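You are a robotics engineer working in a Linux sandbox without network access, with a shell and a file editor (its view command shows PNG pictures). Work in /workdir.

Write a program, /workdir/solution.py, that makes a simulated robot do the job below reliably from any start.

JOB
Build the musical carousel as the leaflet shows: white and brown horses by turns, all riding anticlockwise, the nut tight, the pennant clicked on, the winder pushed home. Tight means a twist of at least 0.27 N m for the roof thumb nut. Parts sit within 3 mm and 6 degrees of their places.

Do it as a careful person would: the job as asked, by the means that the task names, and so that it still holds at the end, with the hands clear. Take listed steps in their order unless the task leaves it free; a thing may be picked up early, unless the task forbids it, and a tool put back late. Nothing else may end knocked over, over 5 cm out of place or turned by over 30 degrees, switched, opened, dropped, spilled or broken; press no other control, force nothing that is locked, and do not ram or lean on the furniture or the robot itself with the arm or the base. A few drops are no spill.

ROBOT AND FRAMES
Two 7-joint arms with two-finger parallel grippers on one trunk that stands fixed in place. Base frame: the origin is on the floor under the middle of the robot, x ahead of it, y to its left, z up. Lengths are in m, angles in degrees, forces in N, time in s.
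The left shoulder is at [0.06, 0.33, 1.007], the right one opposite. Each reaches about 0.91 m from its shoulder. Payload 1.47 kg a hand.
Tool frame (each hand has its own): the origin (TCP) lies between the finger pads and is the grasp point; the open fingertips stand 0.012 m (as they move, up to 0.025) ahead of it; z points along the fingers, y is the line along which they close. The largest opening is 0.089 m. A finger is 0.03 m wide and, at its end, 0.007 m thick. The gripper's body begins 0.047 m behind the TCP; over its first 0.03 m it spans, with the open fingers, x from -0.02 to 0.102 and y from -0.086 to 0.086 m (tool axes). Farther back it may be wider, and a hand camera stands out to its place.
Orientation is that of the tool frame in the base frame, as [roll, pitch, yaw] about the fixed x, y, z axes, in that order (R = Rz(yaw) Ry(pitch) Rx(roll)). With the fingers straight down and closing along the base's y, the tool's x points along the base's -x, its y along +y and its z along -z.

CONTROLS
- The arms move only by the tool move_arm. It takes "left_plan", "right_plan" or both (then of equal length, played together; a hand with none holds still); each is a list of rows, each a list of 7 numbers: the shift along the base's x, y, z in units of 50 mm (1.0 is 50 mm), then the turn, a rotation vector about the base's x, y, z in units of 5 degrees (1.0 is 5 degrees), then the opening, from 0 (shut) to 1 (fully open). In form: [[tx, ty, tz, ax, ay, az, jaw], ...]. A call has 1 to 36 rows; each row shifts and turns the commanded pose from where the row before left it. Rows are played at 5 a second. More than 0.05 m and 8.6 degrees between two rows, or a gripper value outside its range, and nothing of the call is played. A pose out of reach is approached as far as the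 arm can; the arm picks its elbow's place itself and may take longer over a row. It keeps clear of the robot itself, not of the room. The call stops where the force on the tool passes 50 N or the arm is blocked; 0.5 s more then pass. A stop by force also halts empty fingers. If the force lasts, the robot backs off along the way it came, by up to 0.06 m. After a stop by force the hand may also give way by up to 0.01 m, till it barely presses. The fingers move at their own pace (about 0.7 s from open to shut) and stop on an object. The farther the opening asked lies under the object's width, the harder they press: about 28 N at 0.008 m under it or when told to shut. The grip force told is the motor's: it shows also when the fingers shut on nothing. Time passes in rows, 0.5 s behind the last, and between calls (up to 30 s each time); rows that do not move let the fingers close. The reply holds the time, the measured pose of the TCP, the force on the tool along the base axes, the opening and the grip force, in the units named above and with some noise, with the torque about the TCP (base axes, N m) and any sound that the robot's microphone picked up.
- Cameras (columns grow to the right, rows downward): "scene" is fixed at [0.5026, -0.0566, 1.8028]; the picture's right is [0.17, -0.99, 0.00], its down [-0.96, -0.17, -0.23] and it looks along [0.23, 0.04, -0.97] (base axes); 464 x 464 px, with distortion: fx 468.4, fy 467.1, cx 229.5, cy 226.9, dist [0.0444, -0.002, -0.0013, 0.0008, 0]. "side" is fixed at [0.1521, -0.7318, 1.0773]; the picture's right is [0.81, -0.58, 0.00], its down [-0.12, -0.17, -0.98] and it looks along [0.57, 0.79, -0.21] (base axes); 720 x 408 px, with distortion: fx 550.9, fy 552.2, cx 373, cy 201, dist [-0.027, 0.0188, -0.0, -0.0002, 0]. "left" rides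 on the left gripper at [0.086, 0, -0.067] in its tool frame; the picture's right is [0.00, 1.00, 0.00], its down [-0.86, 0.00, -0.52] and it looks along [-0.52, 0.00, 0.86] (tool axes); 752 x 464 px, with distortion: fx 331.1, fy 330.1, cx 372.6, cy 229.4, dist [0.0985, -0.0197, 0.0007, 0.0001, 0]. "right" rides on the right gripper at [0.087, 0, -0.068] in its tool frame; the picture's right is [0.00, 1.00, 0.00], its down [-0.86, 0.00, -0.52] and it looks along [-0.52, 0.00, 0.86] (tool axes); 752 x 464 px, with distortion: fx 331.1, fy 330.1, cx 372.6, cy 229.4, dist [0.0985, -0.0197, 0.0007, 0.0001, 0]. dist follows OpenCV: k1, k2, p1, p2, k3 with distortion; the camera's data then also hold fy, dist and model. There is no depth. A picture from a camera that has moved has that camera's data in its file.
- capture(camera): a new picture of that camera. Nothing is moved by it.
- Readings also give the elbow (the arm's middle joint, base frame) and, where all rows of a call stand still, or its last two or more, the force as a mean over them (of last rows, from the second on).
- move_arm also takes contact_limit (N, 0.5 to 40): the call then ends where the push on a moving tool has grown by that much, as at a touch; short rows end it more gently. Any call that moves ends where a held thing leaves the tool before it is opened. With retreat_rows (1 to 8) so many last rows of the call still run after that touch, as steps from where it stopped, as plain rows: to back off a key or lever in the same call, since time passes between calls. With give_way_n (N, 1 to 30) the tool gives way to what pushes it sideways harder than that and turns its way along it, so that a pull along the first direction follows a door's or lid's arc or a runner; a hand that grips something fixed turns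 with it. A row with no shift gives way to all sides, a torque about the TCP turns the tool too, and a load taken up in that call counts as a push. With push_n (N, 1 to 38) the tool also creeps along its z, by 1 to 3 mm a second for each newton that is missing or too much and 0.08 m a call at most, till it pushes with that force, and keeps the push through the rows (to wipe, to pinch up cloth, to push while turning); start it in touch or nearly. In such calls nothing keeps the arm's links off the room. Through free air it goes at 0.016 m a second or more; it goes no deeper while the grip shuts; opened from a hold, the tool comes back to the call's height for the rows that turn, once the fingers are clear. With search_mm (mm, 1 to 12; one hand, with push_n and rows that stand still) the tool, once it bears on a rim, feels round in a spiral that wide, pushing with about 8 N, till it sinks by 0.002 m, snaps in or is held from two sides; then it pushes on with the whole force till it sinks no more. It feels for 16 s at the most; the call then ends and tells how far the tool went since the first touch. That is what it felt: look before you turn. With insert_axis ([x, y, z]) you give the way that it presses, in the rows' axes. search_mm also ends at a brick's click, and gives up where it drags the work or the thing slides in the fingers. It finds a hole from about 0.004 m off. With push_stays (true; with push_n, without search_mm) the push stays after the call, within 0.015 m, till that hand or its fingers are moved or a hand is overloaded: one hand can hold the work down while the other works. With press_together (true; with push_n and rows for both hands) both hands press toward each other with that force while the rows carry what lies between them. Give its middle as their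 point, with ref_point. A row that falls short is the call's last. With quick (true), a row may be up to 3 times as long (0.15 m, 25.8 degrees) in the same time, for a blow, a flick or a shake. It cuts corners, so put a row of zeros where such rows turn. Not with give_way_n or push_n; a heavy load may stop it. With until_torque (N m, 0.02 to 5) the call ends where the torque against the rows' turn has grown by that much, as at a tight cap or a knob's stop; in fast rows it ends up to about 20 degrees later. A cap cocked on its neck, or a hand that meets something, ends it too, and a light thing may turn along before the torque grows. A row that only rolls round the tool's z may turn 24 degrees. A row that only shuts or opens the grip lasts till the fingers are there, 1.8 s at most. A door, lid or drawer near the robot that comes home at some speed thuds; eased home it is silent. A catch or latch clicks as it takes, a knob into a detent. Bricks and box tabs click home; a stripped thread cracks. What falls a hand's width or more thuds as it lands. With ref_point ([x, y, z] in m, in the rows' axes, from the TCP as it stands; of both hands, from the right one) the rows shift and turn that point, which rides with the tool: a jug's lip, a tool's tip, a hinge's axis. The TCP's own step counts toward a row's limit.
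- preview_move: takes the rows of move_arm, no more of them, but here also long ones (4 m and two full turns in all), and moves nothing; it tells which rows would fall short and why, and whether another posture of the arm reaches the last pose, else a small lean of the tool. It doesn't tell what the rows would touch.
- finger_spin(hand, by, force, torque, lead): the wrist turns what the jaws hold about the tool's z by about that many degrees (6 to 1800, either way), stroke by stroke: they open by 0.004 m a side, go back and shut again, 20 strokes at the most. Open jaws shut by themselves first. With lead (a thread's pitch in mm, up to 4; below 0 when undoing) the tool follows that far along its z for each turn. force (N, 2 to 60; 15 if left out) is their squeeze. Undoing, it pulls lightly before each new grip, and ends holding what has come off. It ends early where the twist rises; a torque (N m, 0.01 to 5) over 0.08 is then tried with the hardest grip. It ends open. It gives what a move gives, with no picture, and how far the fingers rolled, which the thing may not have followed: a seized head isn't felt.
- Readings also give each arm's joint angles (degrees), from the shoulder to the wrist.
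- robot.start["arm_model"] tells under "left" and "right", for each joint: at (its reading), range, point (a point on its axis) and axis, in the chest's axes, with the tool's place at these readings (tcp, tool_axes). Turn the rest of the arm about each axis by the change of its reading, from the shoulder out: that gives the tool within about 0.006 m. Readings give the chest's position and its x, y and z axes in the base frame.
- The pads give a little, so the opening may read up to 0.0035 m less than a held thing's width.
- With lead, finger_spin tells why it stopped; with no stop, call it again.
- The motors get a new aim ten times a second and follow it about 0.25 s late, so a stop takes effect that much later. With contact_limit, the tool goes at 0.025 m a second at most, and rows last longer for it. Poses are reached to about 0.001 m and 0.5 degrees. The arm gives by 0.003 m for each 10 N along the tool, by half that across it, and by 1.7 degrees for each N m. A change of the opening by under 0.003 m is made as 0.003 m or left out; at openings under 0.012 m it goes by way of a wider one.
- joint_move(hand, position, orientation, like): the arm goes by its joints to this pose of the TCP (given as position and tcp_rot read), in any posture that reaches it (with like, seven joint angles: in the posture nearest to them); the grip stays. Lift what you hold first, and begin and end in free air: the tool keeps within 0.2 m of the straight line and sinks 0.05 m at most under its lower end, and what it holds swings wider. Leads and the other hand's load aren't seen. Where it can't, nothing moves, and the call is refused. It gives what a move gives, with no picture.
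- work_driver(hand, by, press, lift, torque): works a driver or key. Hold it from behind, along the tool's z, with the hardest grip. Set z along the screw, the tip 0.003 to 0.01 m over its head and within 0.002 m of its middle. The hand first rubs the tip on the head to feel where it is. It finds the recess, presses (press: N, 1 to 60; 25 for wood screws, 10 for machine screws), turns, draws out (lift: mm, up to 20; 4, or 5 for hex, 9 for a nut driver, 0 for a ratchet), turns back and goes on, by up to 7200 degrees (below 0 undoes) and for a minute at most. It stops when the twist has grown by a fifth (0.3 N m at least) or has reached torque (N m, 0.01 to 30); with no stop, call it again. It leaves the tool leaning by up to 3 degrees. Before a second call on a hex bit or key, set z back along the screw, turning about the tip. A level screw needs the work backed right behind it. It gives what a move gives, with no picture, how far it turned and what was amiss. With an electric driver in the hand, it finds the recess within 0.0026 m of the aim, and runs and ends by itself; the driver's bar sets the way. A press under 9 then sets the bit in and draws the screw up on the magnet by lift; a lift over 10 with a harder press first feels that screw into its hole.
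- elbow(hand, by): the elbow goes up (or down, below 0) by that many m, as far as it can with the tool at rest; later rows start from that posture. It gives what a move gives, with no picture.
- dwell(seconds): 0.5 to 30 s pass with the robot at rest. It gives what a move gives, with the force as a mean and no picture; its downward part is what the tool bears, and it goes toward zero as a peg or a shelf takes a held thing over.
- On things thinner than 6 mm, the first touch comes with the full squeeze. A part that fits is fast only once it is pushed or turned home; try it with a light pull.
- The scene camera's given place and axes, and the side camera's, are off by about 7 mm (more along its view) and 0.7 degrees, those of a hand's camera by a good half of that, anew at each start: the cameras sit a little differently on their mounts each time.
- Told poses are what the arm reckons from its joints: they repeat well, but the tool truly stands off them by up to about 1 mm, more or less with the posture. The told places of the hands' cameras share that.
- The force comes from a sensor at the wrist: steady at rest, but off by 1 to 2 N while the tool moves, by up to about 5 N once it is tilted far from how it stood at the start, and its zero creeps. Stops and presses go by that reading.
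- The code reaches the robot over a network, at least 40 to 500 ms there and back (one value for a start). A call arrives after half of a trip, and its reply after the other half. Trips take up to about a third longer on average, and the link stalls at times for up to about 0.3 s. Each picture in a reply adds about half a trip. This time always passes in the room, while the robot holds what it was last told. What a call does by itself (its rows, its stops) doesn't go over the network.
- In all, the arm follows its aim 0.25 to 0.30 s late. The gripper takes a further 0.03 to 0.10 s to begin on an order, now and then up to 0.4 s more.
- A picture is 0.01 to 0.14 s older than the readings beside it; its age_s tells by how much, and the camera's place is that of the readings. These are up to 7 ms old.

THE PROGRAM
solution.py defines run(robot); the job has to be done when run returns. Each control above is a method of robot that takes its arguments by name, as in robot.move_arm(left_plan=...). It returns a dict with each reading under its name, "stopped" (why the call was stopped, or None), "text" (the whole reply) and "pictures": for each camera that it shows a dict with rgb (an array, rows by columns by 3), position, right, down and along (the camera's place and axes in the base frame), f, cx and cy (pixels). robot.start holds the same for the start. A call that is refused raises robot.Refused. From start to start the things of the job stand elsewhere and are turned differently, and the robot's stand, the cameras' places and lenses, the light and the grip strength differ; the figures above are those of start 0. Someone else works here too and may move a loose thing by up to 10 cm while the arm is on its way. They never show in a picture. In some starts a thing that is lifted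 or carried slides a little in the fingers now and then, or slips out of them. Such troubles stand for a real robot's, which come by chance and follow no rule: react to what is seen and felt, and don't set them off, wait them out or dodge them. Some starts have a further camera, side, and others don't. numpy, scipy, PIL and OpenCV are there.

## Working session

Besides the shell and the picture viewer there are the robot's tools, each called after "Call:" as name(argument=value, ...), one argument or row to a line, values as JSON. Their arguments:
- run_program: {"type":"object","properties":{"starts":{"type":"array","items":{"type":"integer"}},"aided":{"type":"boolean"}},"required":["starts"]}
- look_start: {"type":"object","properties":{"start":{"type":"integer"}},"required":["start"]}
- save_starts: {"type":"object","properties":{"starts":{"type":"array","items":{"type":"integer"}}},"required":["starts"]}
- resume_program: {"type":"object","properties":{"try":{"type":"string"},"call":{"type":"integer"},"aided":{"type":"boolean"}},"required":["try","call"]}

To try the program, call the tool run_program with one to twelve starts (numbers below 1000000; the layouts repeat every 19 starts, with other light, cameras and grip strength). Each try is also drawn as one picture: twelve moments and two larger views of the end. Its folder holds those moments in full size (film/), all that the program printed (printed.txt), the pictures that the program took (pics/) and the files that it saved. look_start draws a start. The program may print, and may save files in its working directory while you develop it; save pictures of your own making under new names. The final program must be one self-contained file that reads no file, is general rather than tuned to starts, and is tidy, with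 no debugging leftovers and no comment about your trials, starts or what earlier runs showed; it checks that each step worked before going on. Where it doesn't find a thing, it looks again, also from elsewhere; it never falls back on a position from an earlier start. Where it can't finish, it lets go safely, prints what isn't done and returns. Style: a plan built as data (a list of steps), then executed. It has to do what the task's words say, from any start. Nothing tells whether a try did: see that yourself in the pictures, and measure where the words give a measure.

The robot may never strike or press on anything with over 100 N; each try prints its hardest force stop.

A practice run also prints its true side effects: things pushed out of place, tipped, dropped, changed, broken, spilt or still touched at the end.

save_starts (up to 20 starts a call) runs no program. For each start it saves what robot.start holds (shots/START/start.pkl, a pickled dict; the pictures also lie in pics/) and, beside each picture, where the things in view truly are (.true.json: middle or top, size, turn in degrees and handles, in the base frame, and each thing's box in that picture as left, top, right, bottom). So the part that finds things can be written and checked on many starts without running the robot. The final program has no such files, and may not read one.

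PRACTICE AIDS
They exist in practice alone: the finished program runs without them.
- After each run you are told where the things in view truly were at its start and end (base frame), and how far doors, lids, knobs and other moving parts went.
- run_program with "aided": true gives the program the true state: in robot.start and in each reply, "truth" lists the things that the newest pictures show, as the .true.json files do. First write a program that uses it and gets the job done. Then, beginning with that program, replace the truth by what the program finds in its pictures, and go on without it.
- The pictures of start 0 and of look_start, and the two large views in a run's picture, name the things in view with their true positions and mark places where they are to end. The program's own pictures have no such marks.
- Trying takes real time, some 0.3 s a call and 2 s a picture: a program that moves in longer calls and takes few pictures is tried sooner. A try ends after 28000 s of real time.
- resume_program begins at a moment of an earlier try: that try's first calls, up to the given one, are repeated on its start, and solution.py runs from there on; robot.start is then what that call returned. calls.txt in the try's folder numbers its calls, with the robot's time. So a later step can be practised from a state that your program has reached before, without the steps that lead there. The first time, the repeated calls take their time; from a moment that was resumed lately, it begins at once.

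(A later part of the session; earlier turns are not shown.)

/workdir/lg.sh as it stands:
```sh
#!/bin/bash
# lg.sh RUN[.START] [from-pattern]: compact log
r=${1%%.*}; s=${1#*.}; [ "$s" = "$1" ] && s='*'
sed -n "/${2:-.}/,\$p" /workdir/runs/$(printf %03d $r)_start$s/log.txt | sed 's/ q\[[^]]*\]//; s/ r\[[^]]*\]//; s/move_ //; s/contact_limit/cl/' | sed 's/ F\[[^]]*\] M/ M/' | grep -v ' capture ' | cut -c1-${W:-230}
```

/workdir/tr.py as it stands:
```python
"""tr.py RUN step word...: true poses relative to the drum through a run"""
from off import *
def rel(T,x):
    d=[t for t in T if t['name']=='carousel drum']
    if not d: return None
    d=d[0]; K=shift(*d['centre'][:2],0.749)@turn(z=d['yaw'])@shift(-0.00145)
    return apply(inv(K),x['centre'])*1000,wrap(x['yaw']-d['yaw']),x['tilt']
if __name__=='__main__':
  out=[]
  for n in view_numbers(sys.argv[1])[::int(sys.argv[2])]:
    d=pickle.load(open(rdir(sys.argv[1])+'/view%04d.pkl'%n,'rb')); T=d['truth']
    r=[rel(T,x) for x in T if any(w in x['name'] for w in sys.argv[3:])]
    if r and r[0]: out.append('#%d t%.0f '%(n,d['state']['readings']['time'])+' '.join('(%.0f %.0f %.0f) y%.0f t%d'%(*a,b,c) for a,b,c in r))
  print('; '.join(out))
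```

```bash
cd /workdir && grep -h "^ *|" runs/0[23]*/log.txt | cut -c1-150 | sort | uniq -c | sort -rn | head -8; grep -E "^STEP" runs/030_start0/log.txt | cut -c1-75;  grep -E "#(308|342) " runs/030_start0/log.txt | cut -c1-420; W=130 ./lg.sh 30.0 "FOUND roof .743" | sed -n '1,/PECK/p' | tail -14; for s in 0 3 5; do grep -E "^SIGHT" runs/030_start$s/log.txt | cut -d']' -f1 | cut -c7- | tr '\n' ' '; echo; done
```

```text
      2   | strokes: 1
      1   | the right tool went since the first touch: [0.0026, 0.0005, -0.001]
      1   | the right tool went since the first touch: [0.0018, 0.0135, 0.0009]
      1   | the right tool went since the first touch: [0.0012, 0.0003, -0.0069]
      1   | the right tool went since the first touch: [0.001, 0.004, -0.0003]
      1   | the right tool went since the first touch: [0.001, 0.0007, -0.0015]
      1   | the right tool went since the first touch: [0.001, -0.0011, -0.0128]
      1   | the right tool went since the first touch: [0.0007, 0.0031, -0.0004]
STEP set in the movement right heading 180 tilt 25 [-0.48 0.00 39.04 | -0.0
STEP set in the winder right heading 180 tilt 25 [20.87 0.00 17.79 | -0.00 
STEP set in the cover left heading 30 tilt 40 [-3.93 -2.27 34.44 | -70.00 1
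STEP set in the platform left heading -90 tilt 40 [0.00 4.53 35.24 | 140.00
STEP mount the first brown horse right heading 0 tilt 40 [-4.52 0.00 96.73 
STEP mount the first white horse right heading -30 tilt 40 [3.92 -2.26 96.7
STEP mount the second white horse right heading -130 tilt 30 [-2.23 -2.66 9
STEP mount the second brown horse right heading 40 tilt 40 [-3.46 -2.91 96.
STEP mount the second brown horse right heading 40 tilt 40 [-3.46 -2.91 96.
STEP set in the column right heading 180 tilt 40 [5.50 -0.00 96.69 | -0.00 
STEP set in the roof right heading 150 tilt 40 [4.79 -2.77 55.74 | -70.00 -
STEP set in the roof right heading 180 tilt 40 [5.53 -0.00 55.74 | -0.00 -1
STEP set in the roof right heading 60 tilt 40 [-2.77 -4.79 55.74 | -121.24 
STEP screw on the nut right heading -120 tilt 25 [-1.47 -2.55 30.93 | -134.
STEP grasp the winder right heading 180 tilt 35 [23.42 -0.00 17.90 | -0.00 
STEP tighten the nut left heading -60 tilt 60 [2.05 -3.54 23.46 | -103.92 -
STEP click on the pennant right heading 180 tilt 35 [4.02 -0.00 32.03 | -0.
 #308 move_ r n18 t665 p[734.9 -236.8 894.7] r[-179.6 39.9 -120.9] F[0.2 -0.6 -0.8] T[0.09 -0.02 0.03] w14.8 g0 q[-138 -53 116 90 92 75 77] STOP stopped in row 4 (right hand): the held thing left the tool; the commanded pose is now the measured one
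 #342 move_ r n18 t751 p[735. -207.3 922.8] r[-179.8 39.8 -90.9] F[0.3 0.1 -0.6] T[0.03 0.03 0.01] w14.8 g0 q[-158 -56 131 60 77 93 68] STOP stopped in row 5 (right hand): the held thing left the tool; the commanded pose is now the measured one
 #372 r n3 t830 p[741. -264.6 830.4] F[0.1 0.4 -0.4] T[-0.01 0.01 0. ] w40.2 g0
 #373 r n7 {'cl': 4} t832 p[743.5 -242.6 804.5] F[0.1 0.2 -0.5] T[0.01 0. 0. ] w40.2 g0
 #374 r n2 t833 p[742.5 -242.4 804.5] F[0.1 0.3 -0.5] T[0.01 0. 0. ] w40.2 g0
 #375 r n2 t834 p[742.6 -242.4 804.5] M[0.15 0.33 -0.36] T[-0.02 0.01 -0.01] w24.2 g23
 #376 r n4 t836 p[742.5 -243.3 830.2] F[-0.1 0.6 -1. ] T[-0.03 -0.02 -0.02] w24.2 g24
 #377 r n17 t840 p[704.4 -16.7 1021.2] M[0.37 0.61 -1.25] T[0.01 0.01 0.01] w24.2 g23
CHECKPOINT 377 lined roof cpu 101
REFIT [0.55 0.51 0.49 0.52 0.14 0.51 0.51 0.5 0.15 0.25 0.28 0.28 0.27 0.22 0.13 0.39 0.19 0.5 ]
SIGHT [0.40 0.42 0.03 | 0.39 -0.39 yaw -0.00] base [-0.33 -0.44 -0.01 | 0.00 0.00 yaw 0.01] [0.51, 0.0, 0.0, 0.87]
TRUE roof [0.704, -0.01, 0.986] off [-0.21 0.43 -0.46] yaw -91.0 believed 28.8 tilt 0 [0.966, 1.007]
 #380 r n2 t843 p[704.5 -16.4 1018.3] F[0.1 0.4 -0.9] T[-0.02 0. -0.01] w24.2 g23
 #381 r n2 t844 p[704.7 -16.4 1016.8] F[0.1 0.4 -0.9] T[-0.02 0.01 -0.01] w24.2 g24
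 #382 r n7 {'cl': 1.5} t846 p[704.4 -15.9 1007.7] F[0. 0.4 -1.3] T[0.01 0. 0. ] w24.2 g24
PECK [0.15 0.71 44.91 | -0.07 0.10 yaw 0.10]
[-0.46 0.50 -0.16 | 0.24 0.62 yaw 0.36 [-0.19 0.09 0.93 | 0.10 0.74 yaw -0.16 [-0.03 -0.16 0.02 | -0.02 0.23 yaw 0.41 [-0.31 -0.21 0.46 | 0.19 0.04 yaw -0.00 [-0.11 1.16 -0.56 | -0.70 0.37 yaw -3.37 [-0.28 0.15 -0.30 | 0.13 0.31 yaw 1.25 [0.04 -0.19 0.14 | 0.03 0.02 yaw -2.15 [0.20 0.03 0.15 | 0.08 -0.04 yaw -0.04 [-0.10 0.87 -0.90 | -0.35 1.04 yaw 14.51 [-0.74 -0.41 0.33 | -0.17 0.34 yaw -0.06 [0.29 2.85 0.03 | 1.30 0.51 yaw 5.66 [-0.75 0.54 -0.33 | 0.30 0.81 yaw -0.00 [0.40 0.42 0.03 | 0.39 -0.39 yaw -0.00 [0.06 -0.04 -0.12 | -0.19 -0.20 yaw 0.00 [-0.43 0.13 0.17 | 0.20 0.71 yaw 0.06 
[0.90 0.15 -2.46 | -0.09 -2.36 yaw -0.20 [-0.39 -0.03 -0.30 | 0.07 0.06 yaw 0.07 [0.10 0.17 -0.10 | 0.10 -0.52 yaw -0.46 [-0.27 0.37 0.72 | 0.01 3.14 yaw -1.37 [-0.07 0.30 0.22 | 0.16 0.18 yaw -0.00 [0.14 0.66 -0.73 | -1.37 0.08 yaw 2.60 
[-0.61 0.18 -0.03 | 0.11 0.14 yaw 0.83 [-0.10 -0.02 -0.03 | 0.01 -0.01 yaw 0.10 [-0.28 0.11 -0.45 | -0.01 -0.55 yaw -0.34 [-0.31 -0.23 0.22 | -0.02 0.96 yaw 0.61 [0.56 -1.23 1.37 | 0.20 3.44 yaw 4.53 [-0.01 0.27 0.15 | 0.12 -0.00 yaw -0.00 [0.20 1.14 -0.64 | -1.20 -0.06 yaw 4.60 
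```

```bash
cd /workdir && for s in 3 5; do W=125 ./lg.sh 30.$s "lined winder" | sed -n '1,/LEFT/p' | grep -E "cl'|PECK|AT|SEARCH|push"; done; grep TWISTS runs/030_start0/log.txt; W=125 ./lg.sh 30.0 "STEP tighten" | grep -v dwell | sed -n '14,42p'; python tr.py 30.0 1 nut | cut -d';' -f100-
```

```text
 #57 r n7 {'cl': 1.5} t162 p[709.3 -111.5 792. ] F[-0.2 -0.6 -0.2] T[0.07 -0.03 -0.03] w28.0 g23 STOP stopped in row 5 (right
PECK [15.91 -0.24 0.21 | -0.09 0.05 yaw 0.33]
 #65 r n8 {'cl': 1.5} t172 p[708.9 -110.8 791.8] F[0. -0.8 -0.5] T[0.09 -0.04 -0.04] w28.0 g23 STOP stopped in row 6 (right h
PECK [15.42 0.34 -0.22 | -0.01 -0.48 yaw 0.15]
 #66 r n2 {'push_n': 2, 'search_mm': 3, 'insert_axis': [0.008, 1.0, -0.0]} t182 p[710.5 -81.3 792.7] M[-0.1 -1.41 -0.64] T[0.
SEARCH [-13.72 1.85 0.21 | 0.36 -1.67 yaw 0.09]
 #102 r n8 {'cl': 1.5} t273 p[709.2 -110.4 791.3] F[-0.2 0.4 -0.3] T[-0.05 -0.01 0. ] w27.9 g23 STOP stopped in row 6 (right 
PECK [15.64 0.76 -0.19 | -0.08 0.14 yaw 0.24]
 #111 r n7 {'cl': 1.5} t284 p[707.9 -109.6 791.6] F[-0.3 0.5 -0.4] T[-0.05 -0.03 0. ] w27.9 g22 STOP stopped in row 6 (right 
PECK [15.18 0.14 -0.13 | -0.04 0.40 yaw 0.22]
 #112 r n2 {'push_n': 2, 'search_mm': 3, 'insert_axis': [0.02, 1.0, -0.0]} t294 p[708.1 -86.7 791.7] M[-0.54 -0.85 -0.36] T[-
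SEARCH [-7.62 -0.00 -0.14 | 0.05 0.10 yaw -0.02]
TWISTS [0. 0.18 0.16 0.23 0.23 0.23 0.2 0.15 -0.01 0.04 -0.04 -0.03 0.06 0.2 0.1 ] 28.1
TWISTS [0. 0.07 0.14 0.23 0.28 0.16 0.15 0.18 0.08 0.08 0. -0.08 0.02 0.13 0.16] 28.3
TWISTS [0. 0.03 0.16 0.3 0.24 0.25 0.22 0.19 0.11 0.07 0.04 0.01 0.02 0.14 0.1 ] 28.0
TWISTS [0. 0.02 0.13 0.3 0.25 0.27 0.15 0.13 0.07 0.06 0.02 -0.03 -0.01 0.07 0.1 ] 28.3
 #561 l n3 t1194 p[688.2 19.9 989.9] F[0.4 -0.8 -0.4] T[0.08 -0.01 0.04] w39.8 g0
 #562 l n7 {'cl': 4} t1196 p[701.9 -6.8 972.7] F[0.3 -1. -0.2] T[0.08 0. 0.04] w39.8 g0
 #563 l n2 t1197 p[702.8 -6.7 973.1] F[0.4 -1. -0.1] T[0.09 0.01 0.03] w39.8 g0
 #564 l n2 t1199 p[702.6 -6.7 974. ] M[0.55 -0.68 1.39] T[0.08 0.03 0.02] w23.0 g28
 #565 l n2 t1200 p[702.7 -6.8 972.8] M[0.47 -0.89 0.28] T[0.1 0.04 0.02] w39.4 g0
 #566 l n2 t1201 p[702.9 -6.7 973. ] F[0.5 -0.9 0.2] T[0.11 0.04 0.01] w39.4 g0
 #567 l n2 t1202 p[702.7 -6.8 972.8] F[0.5 -0.9 0.1] T[0.11 0.04 0.02] w39.4 g0
 #572 l n2 t1208 p[702.7 -6.7 972.8] M[0.2 -0.71 0.08] T[0.1 0.03 0.02] w23.0 g28
 #573 l n4 {'ref_point': [0.002, -0.003, -0.024]} t1209 p[703.1 -6.7 972.9] M[1.24 -1.78 -0.08] T[0.08 0.1 0.26] w23.0 g28
 #576 l n4 {'ref_point': [0.002, -0.003, -0.024]} t1213 p[703.4 -6.5 972.8] M[0.68 -1.01 0.29] T[0.15 0.11 0.26] w23.0 g28
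 #579 l n4 {'ref_point': [0.001, -0.004, -0.024]} t1216 p[703.7 -6.4 972.8] M[1.5 -1.87 -0.05] T[0.13 0.04 0.31] w23.0 g28
 #582 l n4 {'ref_point': [0.001, -0.004, -0.024]} t1220 p[703.9 -6.4 972.8] M[2.52 -1.23 -0.2 ] T[0.13 0.01 0.31] w23.0 g28
 #585 l n4 {'ref_point': [0.001, -0.004, -0.024]} t1223 p[704. -6.3 972.9] M[2.64 -0.63 0.04] T[0.09 -0.01 0.29] w23.8 g28
 #588 l n4 {'ref_point': [0.001, -0.004, -0.024]} t1227 p[704. -6. 972.9] M[2.74 -0.48 -0.15] T[0.1 -0.03 0.24] w23.8 g28
 #591 l n4 {'ref_point': [0.001, -0.004, -0.024]} t1230 p[704.4 -5.8 972.9] M[2.8 -0.19 -0.22] T[0.09 -0.11 0.18] w23.8 g28
 #594 l n4 {'ref_point': [0.0, -0.004, -0.024]} t1234 p[704.5 -5.6 973. ] M[2.77 -0.18 -0.18] T[0.12 0. 0.06] w23.8 g28
 #597 l n4 {'ref_point': [0.0, -0.005, -0.024]} t1237 p[704.7 -5.5 973. ] M[2.75 -0.32 -0.19] T[0.07 0.01 0.08] w23.8 g28
 #600 l n4 {'ref_point': [0.0, -0.005, -0.024]} t1241 p[705.1 -6.1 973. ] M[2.27 0.35 -0.23] T[0.09 0.06 0. ] w23.8 g28
 #603 l n4 {'ref_point': [-0.0, -0.004, -0.024]} t1244 p[705.2 -5.9 973. ] M[2.93 -0.2 -0.28] T[0.06 0.01 0.01] w23.0 g28
 #606 l n4 {'ref_point': [-0.0, -0.004, -0.024]} t1248 p[705.6 -5.7 973. ] M[2.26 -0.05 -0.23] T[0.03 0.03 0.11] w23.0 g28
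 #609 l n4 {'ref_point': [-0.001, -0.004, -0.024]} t1251 p[706.2 -5.8 972.8] M[1.86 -0.04 -0.15] T[0.05 0. 0.25] w23.0 g28
 #612 l n4 {'ref_point': [-0.002, -0.004, -0.024]} t1255 p[706.7 -6.1 972.9] M[0.92 -0.41 -0.13] T[0.07 -0.02 0.23] w23.0 g28
TWISTS [0. 0.18 0.16 0.23 0.23 0.23 0.2 0.15 -0.01 0.04 -0.04 -0.03 0.06 0.2 0.1 ] 28.1
 #615 l n2 t1258 p[705.7 -6.3 973. ] M[0.9 -0.82 -0.29] T[0.07 0.06 -0.12] w39.4 g0
 #616 l n7 t1260 p[702.5 -7.3 972.1] F[0.7 -0.8 -0.2] T[0.08 0.04 -0.01] w39.4 g0
 #617 l n2 t1261 p[702.6 -5.9 972.6] F[0.6 -0.8 0. ] T[0.08 0.04 0. ] w39.4 g0
 #622 l n2 t1267 p[702.7 -5.9 972.7] M[0.74 -0.66 0.05] T[0.1 0.05 0. ] w23.8 g28
 #623 l n4 {'ref_point': [0.002, -0.004, -0.023]} t1269 p[703.1 -5.9 972.7] M[-0.07 -0.96 0.14] T[0.1 0.05 0.1 ] w23.0 g28
 #626 l n4 {'ref_point': [0.002, -0.004, -0.023]} t1272 p[703.7 -5.8 972.7] M[-0.38 -0.89 0.13] T[0.14 0.05 0.19] w23.0 g28
 #379 t840 (-90 -130 12) y0 t0; #387 t853 (-90 -130 12) y0 t0; #388 t853 (-90 -130 12) y0 t0; #390 t861 (-90 -130 12) y0 t0; #401 t880 (-1 -0 229) y0 t0; #402 t880 (-1 -0 229) y0 t0; #549 t1163 (0 0 212) y16 t0; #550 t1163 (0 0 212) y16 t0; #553 t1176 (0 0 212) y16 t0; #560 t1192 (-1 0 212) y16 t0; #767 t1439 (0 -0 212) y7 t0; #768 t1439 (0 -0 212) y7 t0; #772 t1444 (-1 -0 212) y7 t0; #773 t1444 (-1 -0 212) y7 t0; #776 t1455 (-1 -0 212) y7 t0; #785 t1477 (-1 -0 212) y7 t0; #786 t1477 (-1 -0 212) y7 t0; #793 t1484 (-1 -0 212) y7 t0; #795 t1488 (-1 -0 212) y7 t0; #797 t1491 (-1 -0 212) y7 t0; #799 t1494 (-1 -0 212) y7 t0; #801 t1497 (-1 -0 212) y7 t0; #803 t1500 (-1 -0 212) y7 t0; #805 t1504 (-1 -0 212) y7 t0; #808 t1508 (-1 -0 212) y7 t0; #809 t1508 (-1 -0 212) y7 t0
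```

```bash
cd /workdir && wc -l src/*.py && cat build.py && ls exp
```

```text
  249 src/a_geom.py
  107 src/b_kit.py
  365 src/c_vision.py
  293 src/d_arm.py
  199 src/e_bench.py
   78 src/f_grip.py
  271 src/g_steps.py
   37 src/y_plan.py
   31 src/z_run.py
 1630 total
"""build.py                      -> final solution.py
   build.py EXP [RUN CALL]       -> dev build with exp/EXP.py, optionally resuming from runs/RUN*/stateCALL.pkl"""
import sys,glob,base64,zlib
src=''.join(open(f).read()+'\n' for f in sorted(glob.glob('/workdir/src/*.py'))).rstrip()+'\n'
if len(sys.argv)>1:
    src+=open('/workdir/devtail.py').read()
    if len(sys.argv)>2:
        r=sys.argv[2].split('.'); f=glob.glob('/workdir/runs/%03d_%s/state%04d.pkl'%(int(r[0]),'start'+r[1] if len(r)>1 else '*',int(sys.argv[3])))[0]
        src+='RESUME = pickle.loads(zlib.decompress(base64.b64decode(%r)))\n'%base64.b64encode(zlib.compress(open(f,'rb').read()))
    else: src+='RESUME = None\n'
    src+=open('/workdir/exp/%s.py'%sys.argv[1]).read()
compile(src,'solution.py','exec'); open('/workdir/solution.py','w').write(src); print(src.count('\n'),'lines')
full.py
m1.py
m2.py
m3.py
m4.py
m5.py
m6.py
m7.py
m8.py
tour.py
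```

```bash
cd /workdir && cat src/a_geom.py src/b_kit.py
```

```text
"""Builds the musical carousel.

The kit's parts are described as simple solids.  Their poses are found by fitting
the outlines of these solids to the pictures, first on the board, then in the hand
and at last in their places.  PLAN lists the steps; run() carries them out.
"""
from contextlib import suppress
from dataclasses import dataclass, replace
from functools import cached_property, lru_cache
from itertools import product
from typing import Callable

import cv2
import numpy as np
from scipy.ndimage import gaussian_filter1d
from scipy.sparse.csgraph import dijkstra
from scipy.spatial import ConvexHull
from scipy.spatial.transform import Rotation

MM = 0.001
UP = np.array([0.0, 0.0, 1.0])


# ---------------------------------------------------------------- poses (4 x 4)

def shift(x=0.0, y=0.0, z=0.0):
    pose = np.eye(4)
    pose[:3, 3] = x, y, z
    return pose


def turn(x=0.0, y=0.0, z=0.0):
    """The pose of a rotation vector given in degrees."""
    pose = np.eye(4)
    pose[:3, :3] = cv2.Rodrigues(np.radians([x, y, z]))[0]
    return pose


def inv(pose):
    return np.linalg.inv(pose)


def apply(pose, points):
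    return np.asarray(points) @ pose[:3, :3].T + pose[:3, 3]


def rotvec(pose):
    return Rotation.from_matrix(pose[:3, :3]).as_rotvec(degrees=True)


def yaw_of(pose):
    return np.degrees(np.arctan2(pose[1, 0] - pose[0, 1], pose[0, 0] + pose[1, 1]))


def tilt_of(pose):
    return np.degrees(np.arccos(np.clip(pose[2, 2], -1, 1)))


def wrap(angle, period=360.0):
    return (angle + period / 2) % period - period / 2


def norm(vectors):
    return np.linalg.norm(vectors, axis=-1)


def unit(vectors):
    return vectors / np.maximum(norm(vectors), 1e-12)[..., None]


# ---------------------------------------------------------------- solids

(ANY, FELT, WOOD, PINK, CREAM, BLUE, BRASS, RED, WHITE, BROWN, NAVY, STEEL, SILVER, MIRROR,
 HOLE, HIDDEN, STRIPED) = range(17)
STRIPE = np.pi / 6


def along_line(start, end, spacing):
    """Evenly spaced points on a straight edge, and the edge's direction at each."""
    count = int(np.clip(norm(end - start) / spacing, 1, 80))
    share = (np.arange(count)[:, None] + 0.5) / count
    return start + share * (end - start), np.tile(unit(end - start), (count, 1))


def along_circle(radius, height, spacing):
    count = int(np.clip(2 * np.pi * radius / spacing, 12, 120))
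    a = (np.arange(count) + 0.5) * 2 * np.pi / count
    return (np.c_[radius * np.cos(a), radius * np.sin(a), np.full(count, height)],
            np.c_[-np.sin(a), np.cos(a), np.zeros(count)])


class Lathe:
    """A profile of (radius, height, colour up to the next point) in mm, spun about z."""

    def __init__(self, profile, frame=np.eye(4)):
        self.r, self.z = np.array([p[:2] for p in profile], float).T * MM
        self.colours = [p[2] for p in profile[:-1]]
        self.frame, self.back = frame, inv(frame)
        self.centre = apply(frame, [0, 0, (self.z.min() + self.z.max()) / 2])
        self.radius = np.hypot(self.r.max(), np.ptp(self.z) / 2)

    def bands(self):
        return zip(self.r, self.z, self.r[1:], self.z[1:], self.colours)

    def hit(self, eye, rays):
        """Distance and colour of the first surface along each unit ray."""
        (ex, ey, ez), (dx, dy, dz) = apply(self.back, eye), self.back[:3, :3] @ rays.T
        best, colours = np.full(len(rays), np.inf), np.zeros(len(rays), int)
        with np.errstate(all="ignore"):
            for r0, z0, r1, z1, colour in self.bands():
                if z0 == z1:
                    t = (z0 - ez) / dz
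                    r = np.hypot(ex + t * dx, ey + t * dy)
                    found = [(t, (r - r0) * (r - r1) <= 0)]
                else:
                    slope = (r1 - r0) / (z1 - z0)
                    at_eye = r0 + slope * (ez - z0)
                    a = dx * dx + dy * dy - (slope * dz) ** 2
                    b = ex * dx + ey * dy - at_eye * slope * dz
                    root = np.sqrt(b * b - a * (ex * ex + ey * ey - at_eye ** 2))
                    found = [(t, (ez + t * dz - z0) * (ez + t * dz - z1) <= 0)
                             for t in ((-b - root) / a, (-b + root) / a)]
                for t, inside in found:
                    nearer = inside & (t > 0) & (t < best)
                    best[nearer], colours[nearer] = t[nearer], colour
        on = colours == STRIPED
        stripe = np.arctan2(ey + best[on] * dy[on], ex + best[on] * dx[on]) // STRIPE
        colours[on] = np.where(stripe % 2, PINK, CREAM)
        return best, colours

    def edges(self, eye, spacing):
        """Points and directions on the circles and on the outline seen from the eye."""
        ex, ey, ez = apply(self.back, eye)
        found = [along_circle(r, z, spacing) for r, z in zip(self.r, self.z) if r > 0]
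        for r0, z0, r1, z1, colour in self.bands():
            if abs(z1 - z0) < 2.5 * MM:
                continue
            cosine = (r0 + (r1 - r0) / (z1 - z0) * (ez - z0)) / max(np.hypot(ex, ey), 1e-9)
            angles = list(np.arange(12) * STRIPE) if colour == STRIPED else []
            if abs(cosine) < 1:
                angles += [np.arctan2(ey, ex) + side * np.arccos(cosine) for side in (-1, 1)]
            for a in angles:
                out = np.array([np.cos(a), np.sin(a), 0])
                found.append(along_line(r0 * out + z0 * UP, r1 * out + z1 * UP, spacing))
        return [(apply(self.frame, p), d @ self.frame[:3, :3].T) for p, d in found]

    def surface(self, spacing):
        levels = [level for r0, z0, r1, z1, _ in self.bands() for level in
                  np.linspace((r0, z0), (r1, z1), 2 + int(np.hypot(r1 - r0, z1 - z0) / spacing))]
        return apply(self.frame, np.concatenate([along_circle(r, z, spacing)[0] for r, z in levels]))


class Block:
    """The convex hull of some corners, given in mm."""

    def __init__(self, corners, colour, frame=np.eye(4)):
        self.corners = apply(frame, np.array(corners, float) * MM)
        hull = ConvexHull(self.corners)
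        self.planes = np.unique(hull.equations.round(7), axis=0)
        self.lines = [np.delete(hull.simplices[i], k)
                      for i, others in enumerate(hull.neighbors) for k, j in enumerate(others)
                      if i < j and hull.equations[i, :3] @ hull.equations[j, :3] < 0.999]
        self.colour = colour
        self.centre = self.corners.mean(axis=0)
        self.radius = norm(self.corners - self.centre).max()

    def hit(self, eye, rays):
        rate = self.planes[:, :3] @ rays.T + 1e-15
        t = -(self.planes[:, :3] @ eye + self.planes[:, 3])[:, None] / rate
        enter = np.where(rate < 0, t, -np.inf).max(axis=0)
        leave = np.where(rate > 0, t, np.inf).min(axis=0)
        return (np.where((enter < leave) & (enter > 0), enter, np.inf),
                np.full(len(rays), self.colour))

    def edges(self, eye, spacing):
        return [along_line(*self.corners[line], spacing) for line in self.lines]

    def surface(self, spacing):
        return np.concatenate([self.corners] + [points for points, _ in self.edges(None, spacing)])

    def distance(self, points):
        """How far the nearest of the points lies outside, at least."""
        return (points @ self.planes[:, :3].T + self.planes[:, 3]).max(axis=1).min(initial=1.0)


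def box(x, y, z, colour, frame=np.eye(4)):
    return Block([(a, b, c) for a in x for b in y for c in z], colour, frame)


def bevelled(x, y, z, bevel, colour):
    corners = np.array(list(product(x, y, z)), float)
    inward = bevel * np.sign(corners.mean(axis=0) - corners)
    return Block(np.concatenate([corners + inward * face for face in 1 - np.eye(3)]), colour)


def plate(outline, z, colour, frame=np.eye(4)):
    """An outline in x and y, between two heights."""
    return Block([(a, b, c) for a, b in outline for c in z], colour, frame)


def upright(outline, y, colour):
    """An outline in x and z, between two values of y."""
    return Block([(a, b, c) for a, c in outline for b in y], colour)


class Body:
    """Solids that move together.  A body that is attached to a parent moves with it."""

    def __init__(self, name, solids, pose=None, spacing=6 * MM):
        self.name, self.solids, self.spacing = name, solids, spacing
        self.parent, self.local = None, pose

    @property
    def pose(self):
        return self.parent.pose @ self.local if self.parent else self.local

    @pose.setter
    def pose(self, pose):
        self.local = inv(self.parent.pose) @ pose if self.parent else pose

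    def attach(self, parent):
        pose, self.parent = self.pose, parent
        self.pose = pose

    def rides_on(self, thing):
        return self is thing or isinstance(self.parent, Body) and self.parent.rides_on(thing)

    @cached_property
    def surface(self):
        return np.unique(np.concatenate([s.surface(self.spacing) for s in self.solids]).round(4), axis=0)


def cast(bodies, eye, rays):
    """Distance, colour and body number of what each unit ray meets first."""
    best = np.full(len(rays), np.inf)
    colours, owners = np.full(len(rays), ANY), np.full(len(rays), -1)
    for number, body in enumerate(bodies):
        start, local = apply(inv(body.pose), eye), rays @ body.pose[:3, :3]
        toward = np.array([solid.centre for solid in body.solids]) - start
        miss = (toward ** 2).sum(axis=1) - [solid.radius ** 2 for solid in body.solids]
        within = (toward @ local.T) ** 2 > miss[:, None]
        for index in np.flatnonzero(within.any(axis=1)):
            near = np.flatnonzero(within[index])
            t, colour = body.solids[index].hit(start, local[near])
            nearer = t < best[near]
            near = near[nearer]
            best[near], colours[near], owners[near] = t[nearer], colour[nearer], number
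    return best, colours, owners


# ---------------------------------------------------------------- the kit
# A part's origin is the middle of its foot (the winder's lies on its axis).  The kit's
# frame is the drum's, with x toward the winder's bush.

ALONG_X, ALONG_Y = turn(y=90), turn(x=-90)
FELT_HEIGHT = 0.749
FELT_SIZE = np.array([0.705, 0.315])
SPINDLE_TOP = 211 * MM
SOCKET_RADIUS = 45 * MM

BOARD = [box((-352.5, 352.5), (-157.3, 157.3), (-7, 0), FELT),
         box((-360, 360), (-165, 165), (-7, -0.05), WOOD)]
LEAFLET = [Block([(x, y, z) for x in (left, left + 30)
                  for y, z in ((195, -9), (310, 270), (440, 270), (440, -9))], ANY)
           for left in range(-270, 270, 30)]
HOLDER = [Lathe([(9.4, 0, BROWN), (9.4, 13, BROWN), (3.5, 13, ANY), (0, 12)])]
REST = [box((-17, -9.4), (-5.8, 5.8), (0, 12.1), BROWN), box((6.5, 14.5), (-5.2, 5.2), (0, 12.1), BROWN)]
DRUM = [Lathe([(0, 0.2, PINK), (69.1, 0.2, PINK), (69.1, 6.6, PINK), (65.6, 10.1, PINK),
               (65.6, 33.6, BRASS), (65.6, 37.4, PINK), (64.4, 40, PINK), (58, 40, PINK),
               (58, 12, PINK), (0, 12)]),
        Lathe([(0, 12, MIRROR), (3, 12, MIRROR), (3, 209.5, MIRROR), (1.5, 211, MIRROR), (0, 211)]),
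        Lathe([(0, 52, BRASS), (7.8, 52, BRASS), (7.8, 72, BRASS), (4.4, 72, ANY), (0, 72)],
              shift(z=24 * MM) @ ALONG_X),
        *[box(x, (-23.1, 23.1), (12, 18.5), MIRROR) for x in ((11, 13.5), (46.5, 49))],
        *[box((11, 49), y, (12, 18.5), MIRROR) for y in ((-23.1, -20.6), (20.6, 23.1))]]
MOVEMENT = [bevelled((-15.7, 15.7), (-19.7, 19.7), (0.3, 7.9), 0.6, STEEL),
            bevelled((-8.8, 8.8), (-19.5, -6.1), (6, 25.7), 1.6, STEEL),
            box((-15, -1), (-4, 18), (7, 10.4), STEEL),
            Lathe([(0, -4.8, BRASS), (5.9, -4.8, BRASS), (5.9, 18.9, BRASS), (0, 18.9)],
                  shift(5 * MM, 0, 14.3 * MM) @ ALONG_Y)]
WINDER = [Lathe([(0, -19, BRASS), (2.9, -19, BRASS), (2.9, 6, BRASS), (0, 6)], ALONG_X),
          *[plate([(3.4, 0), (9.3, 12.9 * s), (11.9, 14 * s), (16.3, 13.7 * s), (18.6, 11 * s),
                   (16.7, 0)], (-2.8, 2.8), BRASS) for s in (-1, 1)]]
COVER = [Lathe([(0, 0.1, CREAM), (65.9, 0.1, CREAM), (65.9, 4, CREAM), (11.8, 4, CREAM),
                (11.8, 15, CREAM), (3.2, 15, HOLE), (0, 15)])]
PLATFORM = [Lathe([(0, 0.1, BLUE), (63.6, 0.1, BRASS), (63.6, 4.2, BRASS), (61.9, 4.2, BLUE),
                   (11.7, 4.2, BLUE), (11.7, 17.9, BLUE), (3.3, 17.9, HOLE), (0, 17.9)]),
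            *[Lathe([(0, 4, BRASS), (5.9, 4, BRASS), (5.9, 16.3, BRASS), (2.9, 16.2, HOLE), (0, 16.2)],
                    turn(z=angle) @ shift(SOCKET_RADIUS)) for angle in (0, 90, 180, 270)]]
COLUMN = [Lathe([(0, 0.1, BRASS), (13, 0.1, BRASS), (13, 5.2, MIRROR), (12.3, 5.2, MIRROR),
                 (12.3, 80, BRASS), (13, 80, BRASS), (13, 85.2, SILVER), (12.2, 86.1, SILVER),
                 (3.9, 86.1, ANY), (0, 86.1)])]
ROOF = [Lathe([(0, 0.1, BRASS), (68.3, 0.1, BRASS), (68.3, 2.7, STRIPED), (68.3, 8, STRIPED),
               (11.8, 24.7, PINK), (11.8, 40, PINK), (3.2, 40, HOLE), (0, 40)])]
NUT = [Lathe([(0, 0.1, BRASS), (11.8, 0.1, BRASS), (11.8, 12.5, BRASS), (2.5, 15.8, BRASS),
              (2.5, 23, BRASS), (1.4, 24, BRASS), (0, 24)])]
PENNANT = [Lathe([(0, 0.1, RED), (6.4, 0.1, RED), (6.4, 13, RED), (4.5, 14, RED), (1.1, 14, BRASS),
                  (1.1, 37.6, BRASS), (0, 37.6)]),
           upright([(1, 25), (1, 36.8), (19.6, 30.9)], (-0.3, 0.3), RED)]


def horse(coat, saddle):
    legs = ([(12, 43), (16, 46), (22.3, 41), (20, 38)],
            [(19.6, 40), (22.3, 41), (20.9, 32.6), (18, 32.6)],
            [(-17, 44), (-13, 44), (-14.2, 36.5), (-17.1, 38.5)],
            [(-14.2, 36.5), (-17.1, 38.5), (-23.3, 33.5), (-21.5, 30.7)])
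    return [Lathe([(0, 0, BRASS), (2.45, 0, BRASS), (2.45, 77.7, BRASS), (5.9, 79.7, BRASS),
                   (5.9, 90, BRASS), (2.5, 93.1, BRASS), (2.3, 95.4, BRASS), (0, 95.4)]),
            upright([(-15.8, 56.4), (-19.5, 51), (-16.5, 43.7), (12, 43.1), (16.1, 47), (16.1, 56)],
                    (-5.4, 5.4), coat),
            upright([(7.2, 56), (16.4, 52), (19.9, 70), (16.6, 73.4)], (-5.4, 5.4), coat),
            upright([(16.6, 73.4), (20.4, 71.3), (26.4, 61), (25.5, 58.6), (17.5, 61.9)],
                    (-5.4, 5.4), coat),
            box((-7, 7), (-6.1, 6.1), (48.9, 57.3), saddle),
            upright([(4.1, 58), (8, 58), (16.5, 73), (15.2, 74.8)], (-1.6, 1.6), BRASS),
            upright([(-18, 56), (-18, 52.5), (-24, 51), (-25.7, 54.1)], (-1.7, 1.7), BRASS),
            upright([(-23.1, 53), (-25.8, 53), (-27.2, 42.9), (-24.2, 42.9)], (-1.7, 1.7), BRASS),
            *[upright(leg, (2.2 * s, 4.8 * s), coat) for leg in legs for s in (-1, 1)]]


class Part(Body):
    """A part that looks the same every `period` degrees (0: round) and may lie in the given ways.

    In its seat it may lean by `play` degrees.
    """

    def __init__(self, name, solids, period=360, play=0.5, lies=(np.eye(4),), stand=None):
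        super().__init__(name, solids)
        self.period, self.play, self.lies, self.stand = period, play, lies, stand

    @property
    def middle(self):
        return apply(self.pose, self.surface.mean(axis=0))

    def free(self, off):
        """Its freedom in a fit, some `off` mm from where it is thought: seated, held or lying about."""
        if isinstance(self.parent, Body):
            return Free(self, (0.3, 0.3, 0.2), (self.play, self.play, 3 * bool(self.period)))
        if self.parent:
            pads, across = inv(self.local) @ shift(z=10 * MM), self.local[:3, 2]
            pads = pads @ turn(y=np.degrees(np.arctan2(across[0], across[2])))
            return Free(self, (off, 0.3, off), (0.7, 2 * off, 2 * off * bool(self.period)), pads)
        level = inv(self.pose) @ shift(*self.pose[:3, 3])
        lean, swivel = 2 * bool(self.stand), bool(self.period or tilt_of(self.pose) > 10)
        return Free(self, (off, off, off / 10), (lean, lean, 2 * off * swivel), level)


def kit():
    """The parts by name, the easiest to see first."""
    parts = [Part("drum", DRUM), Part("cover", COVER, 0), Part("platform", PLATFORM, 90, 2),
             Part("roof", ROOF, 60, 1), Part("column", COLUMN, 0), Part("movement", MOVEMENT),
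             *[Part(f"{which} white horse", horse(WHITE, RED), play=3, stand=HOLDER) for which in ("first", "second")],
             *[Part(f"{which} brown horse", horse(BROWN, NAVY), play=3, stand=HOLDER) for which in ("first", "second")],
             Part("winder", WINDER, play=2, lies=[shift(z=15 * MM)], stand=REST),
             Part("nut", NUT, 0), Part("pennant", PENNANT)]
    return {part.name: part for part in parts}
```

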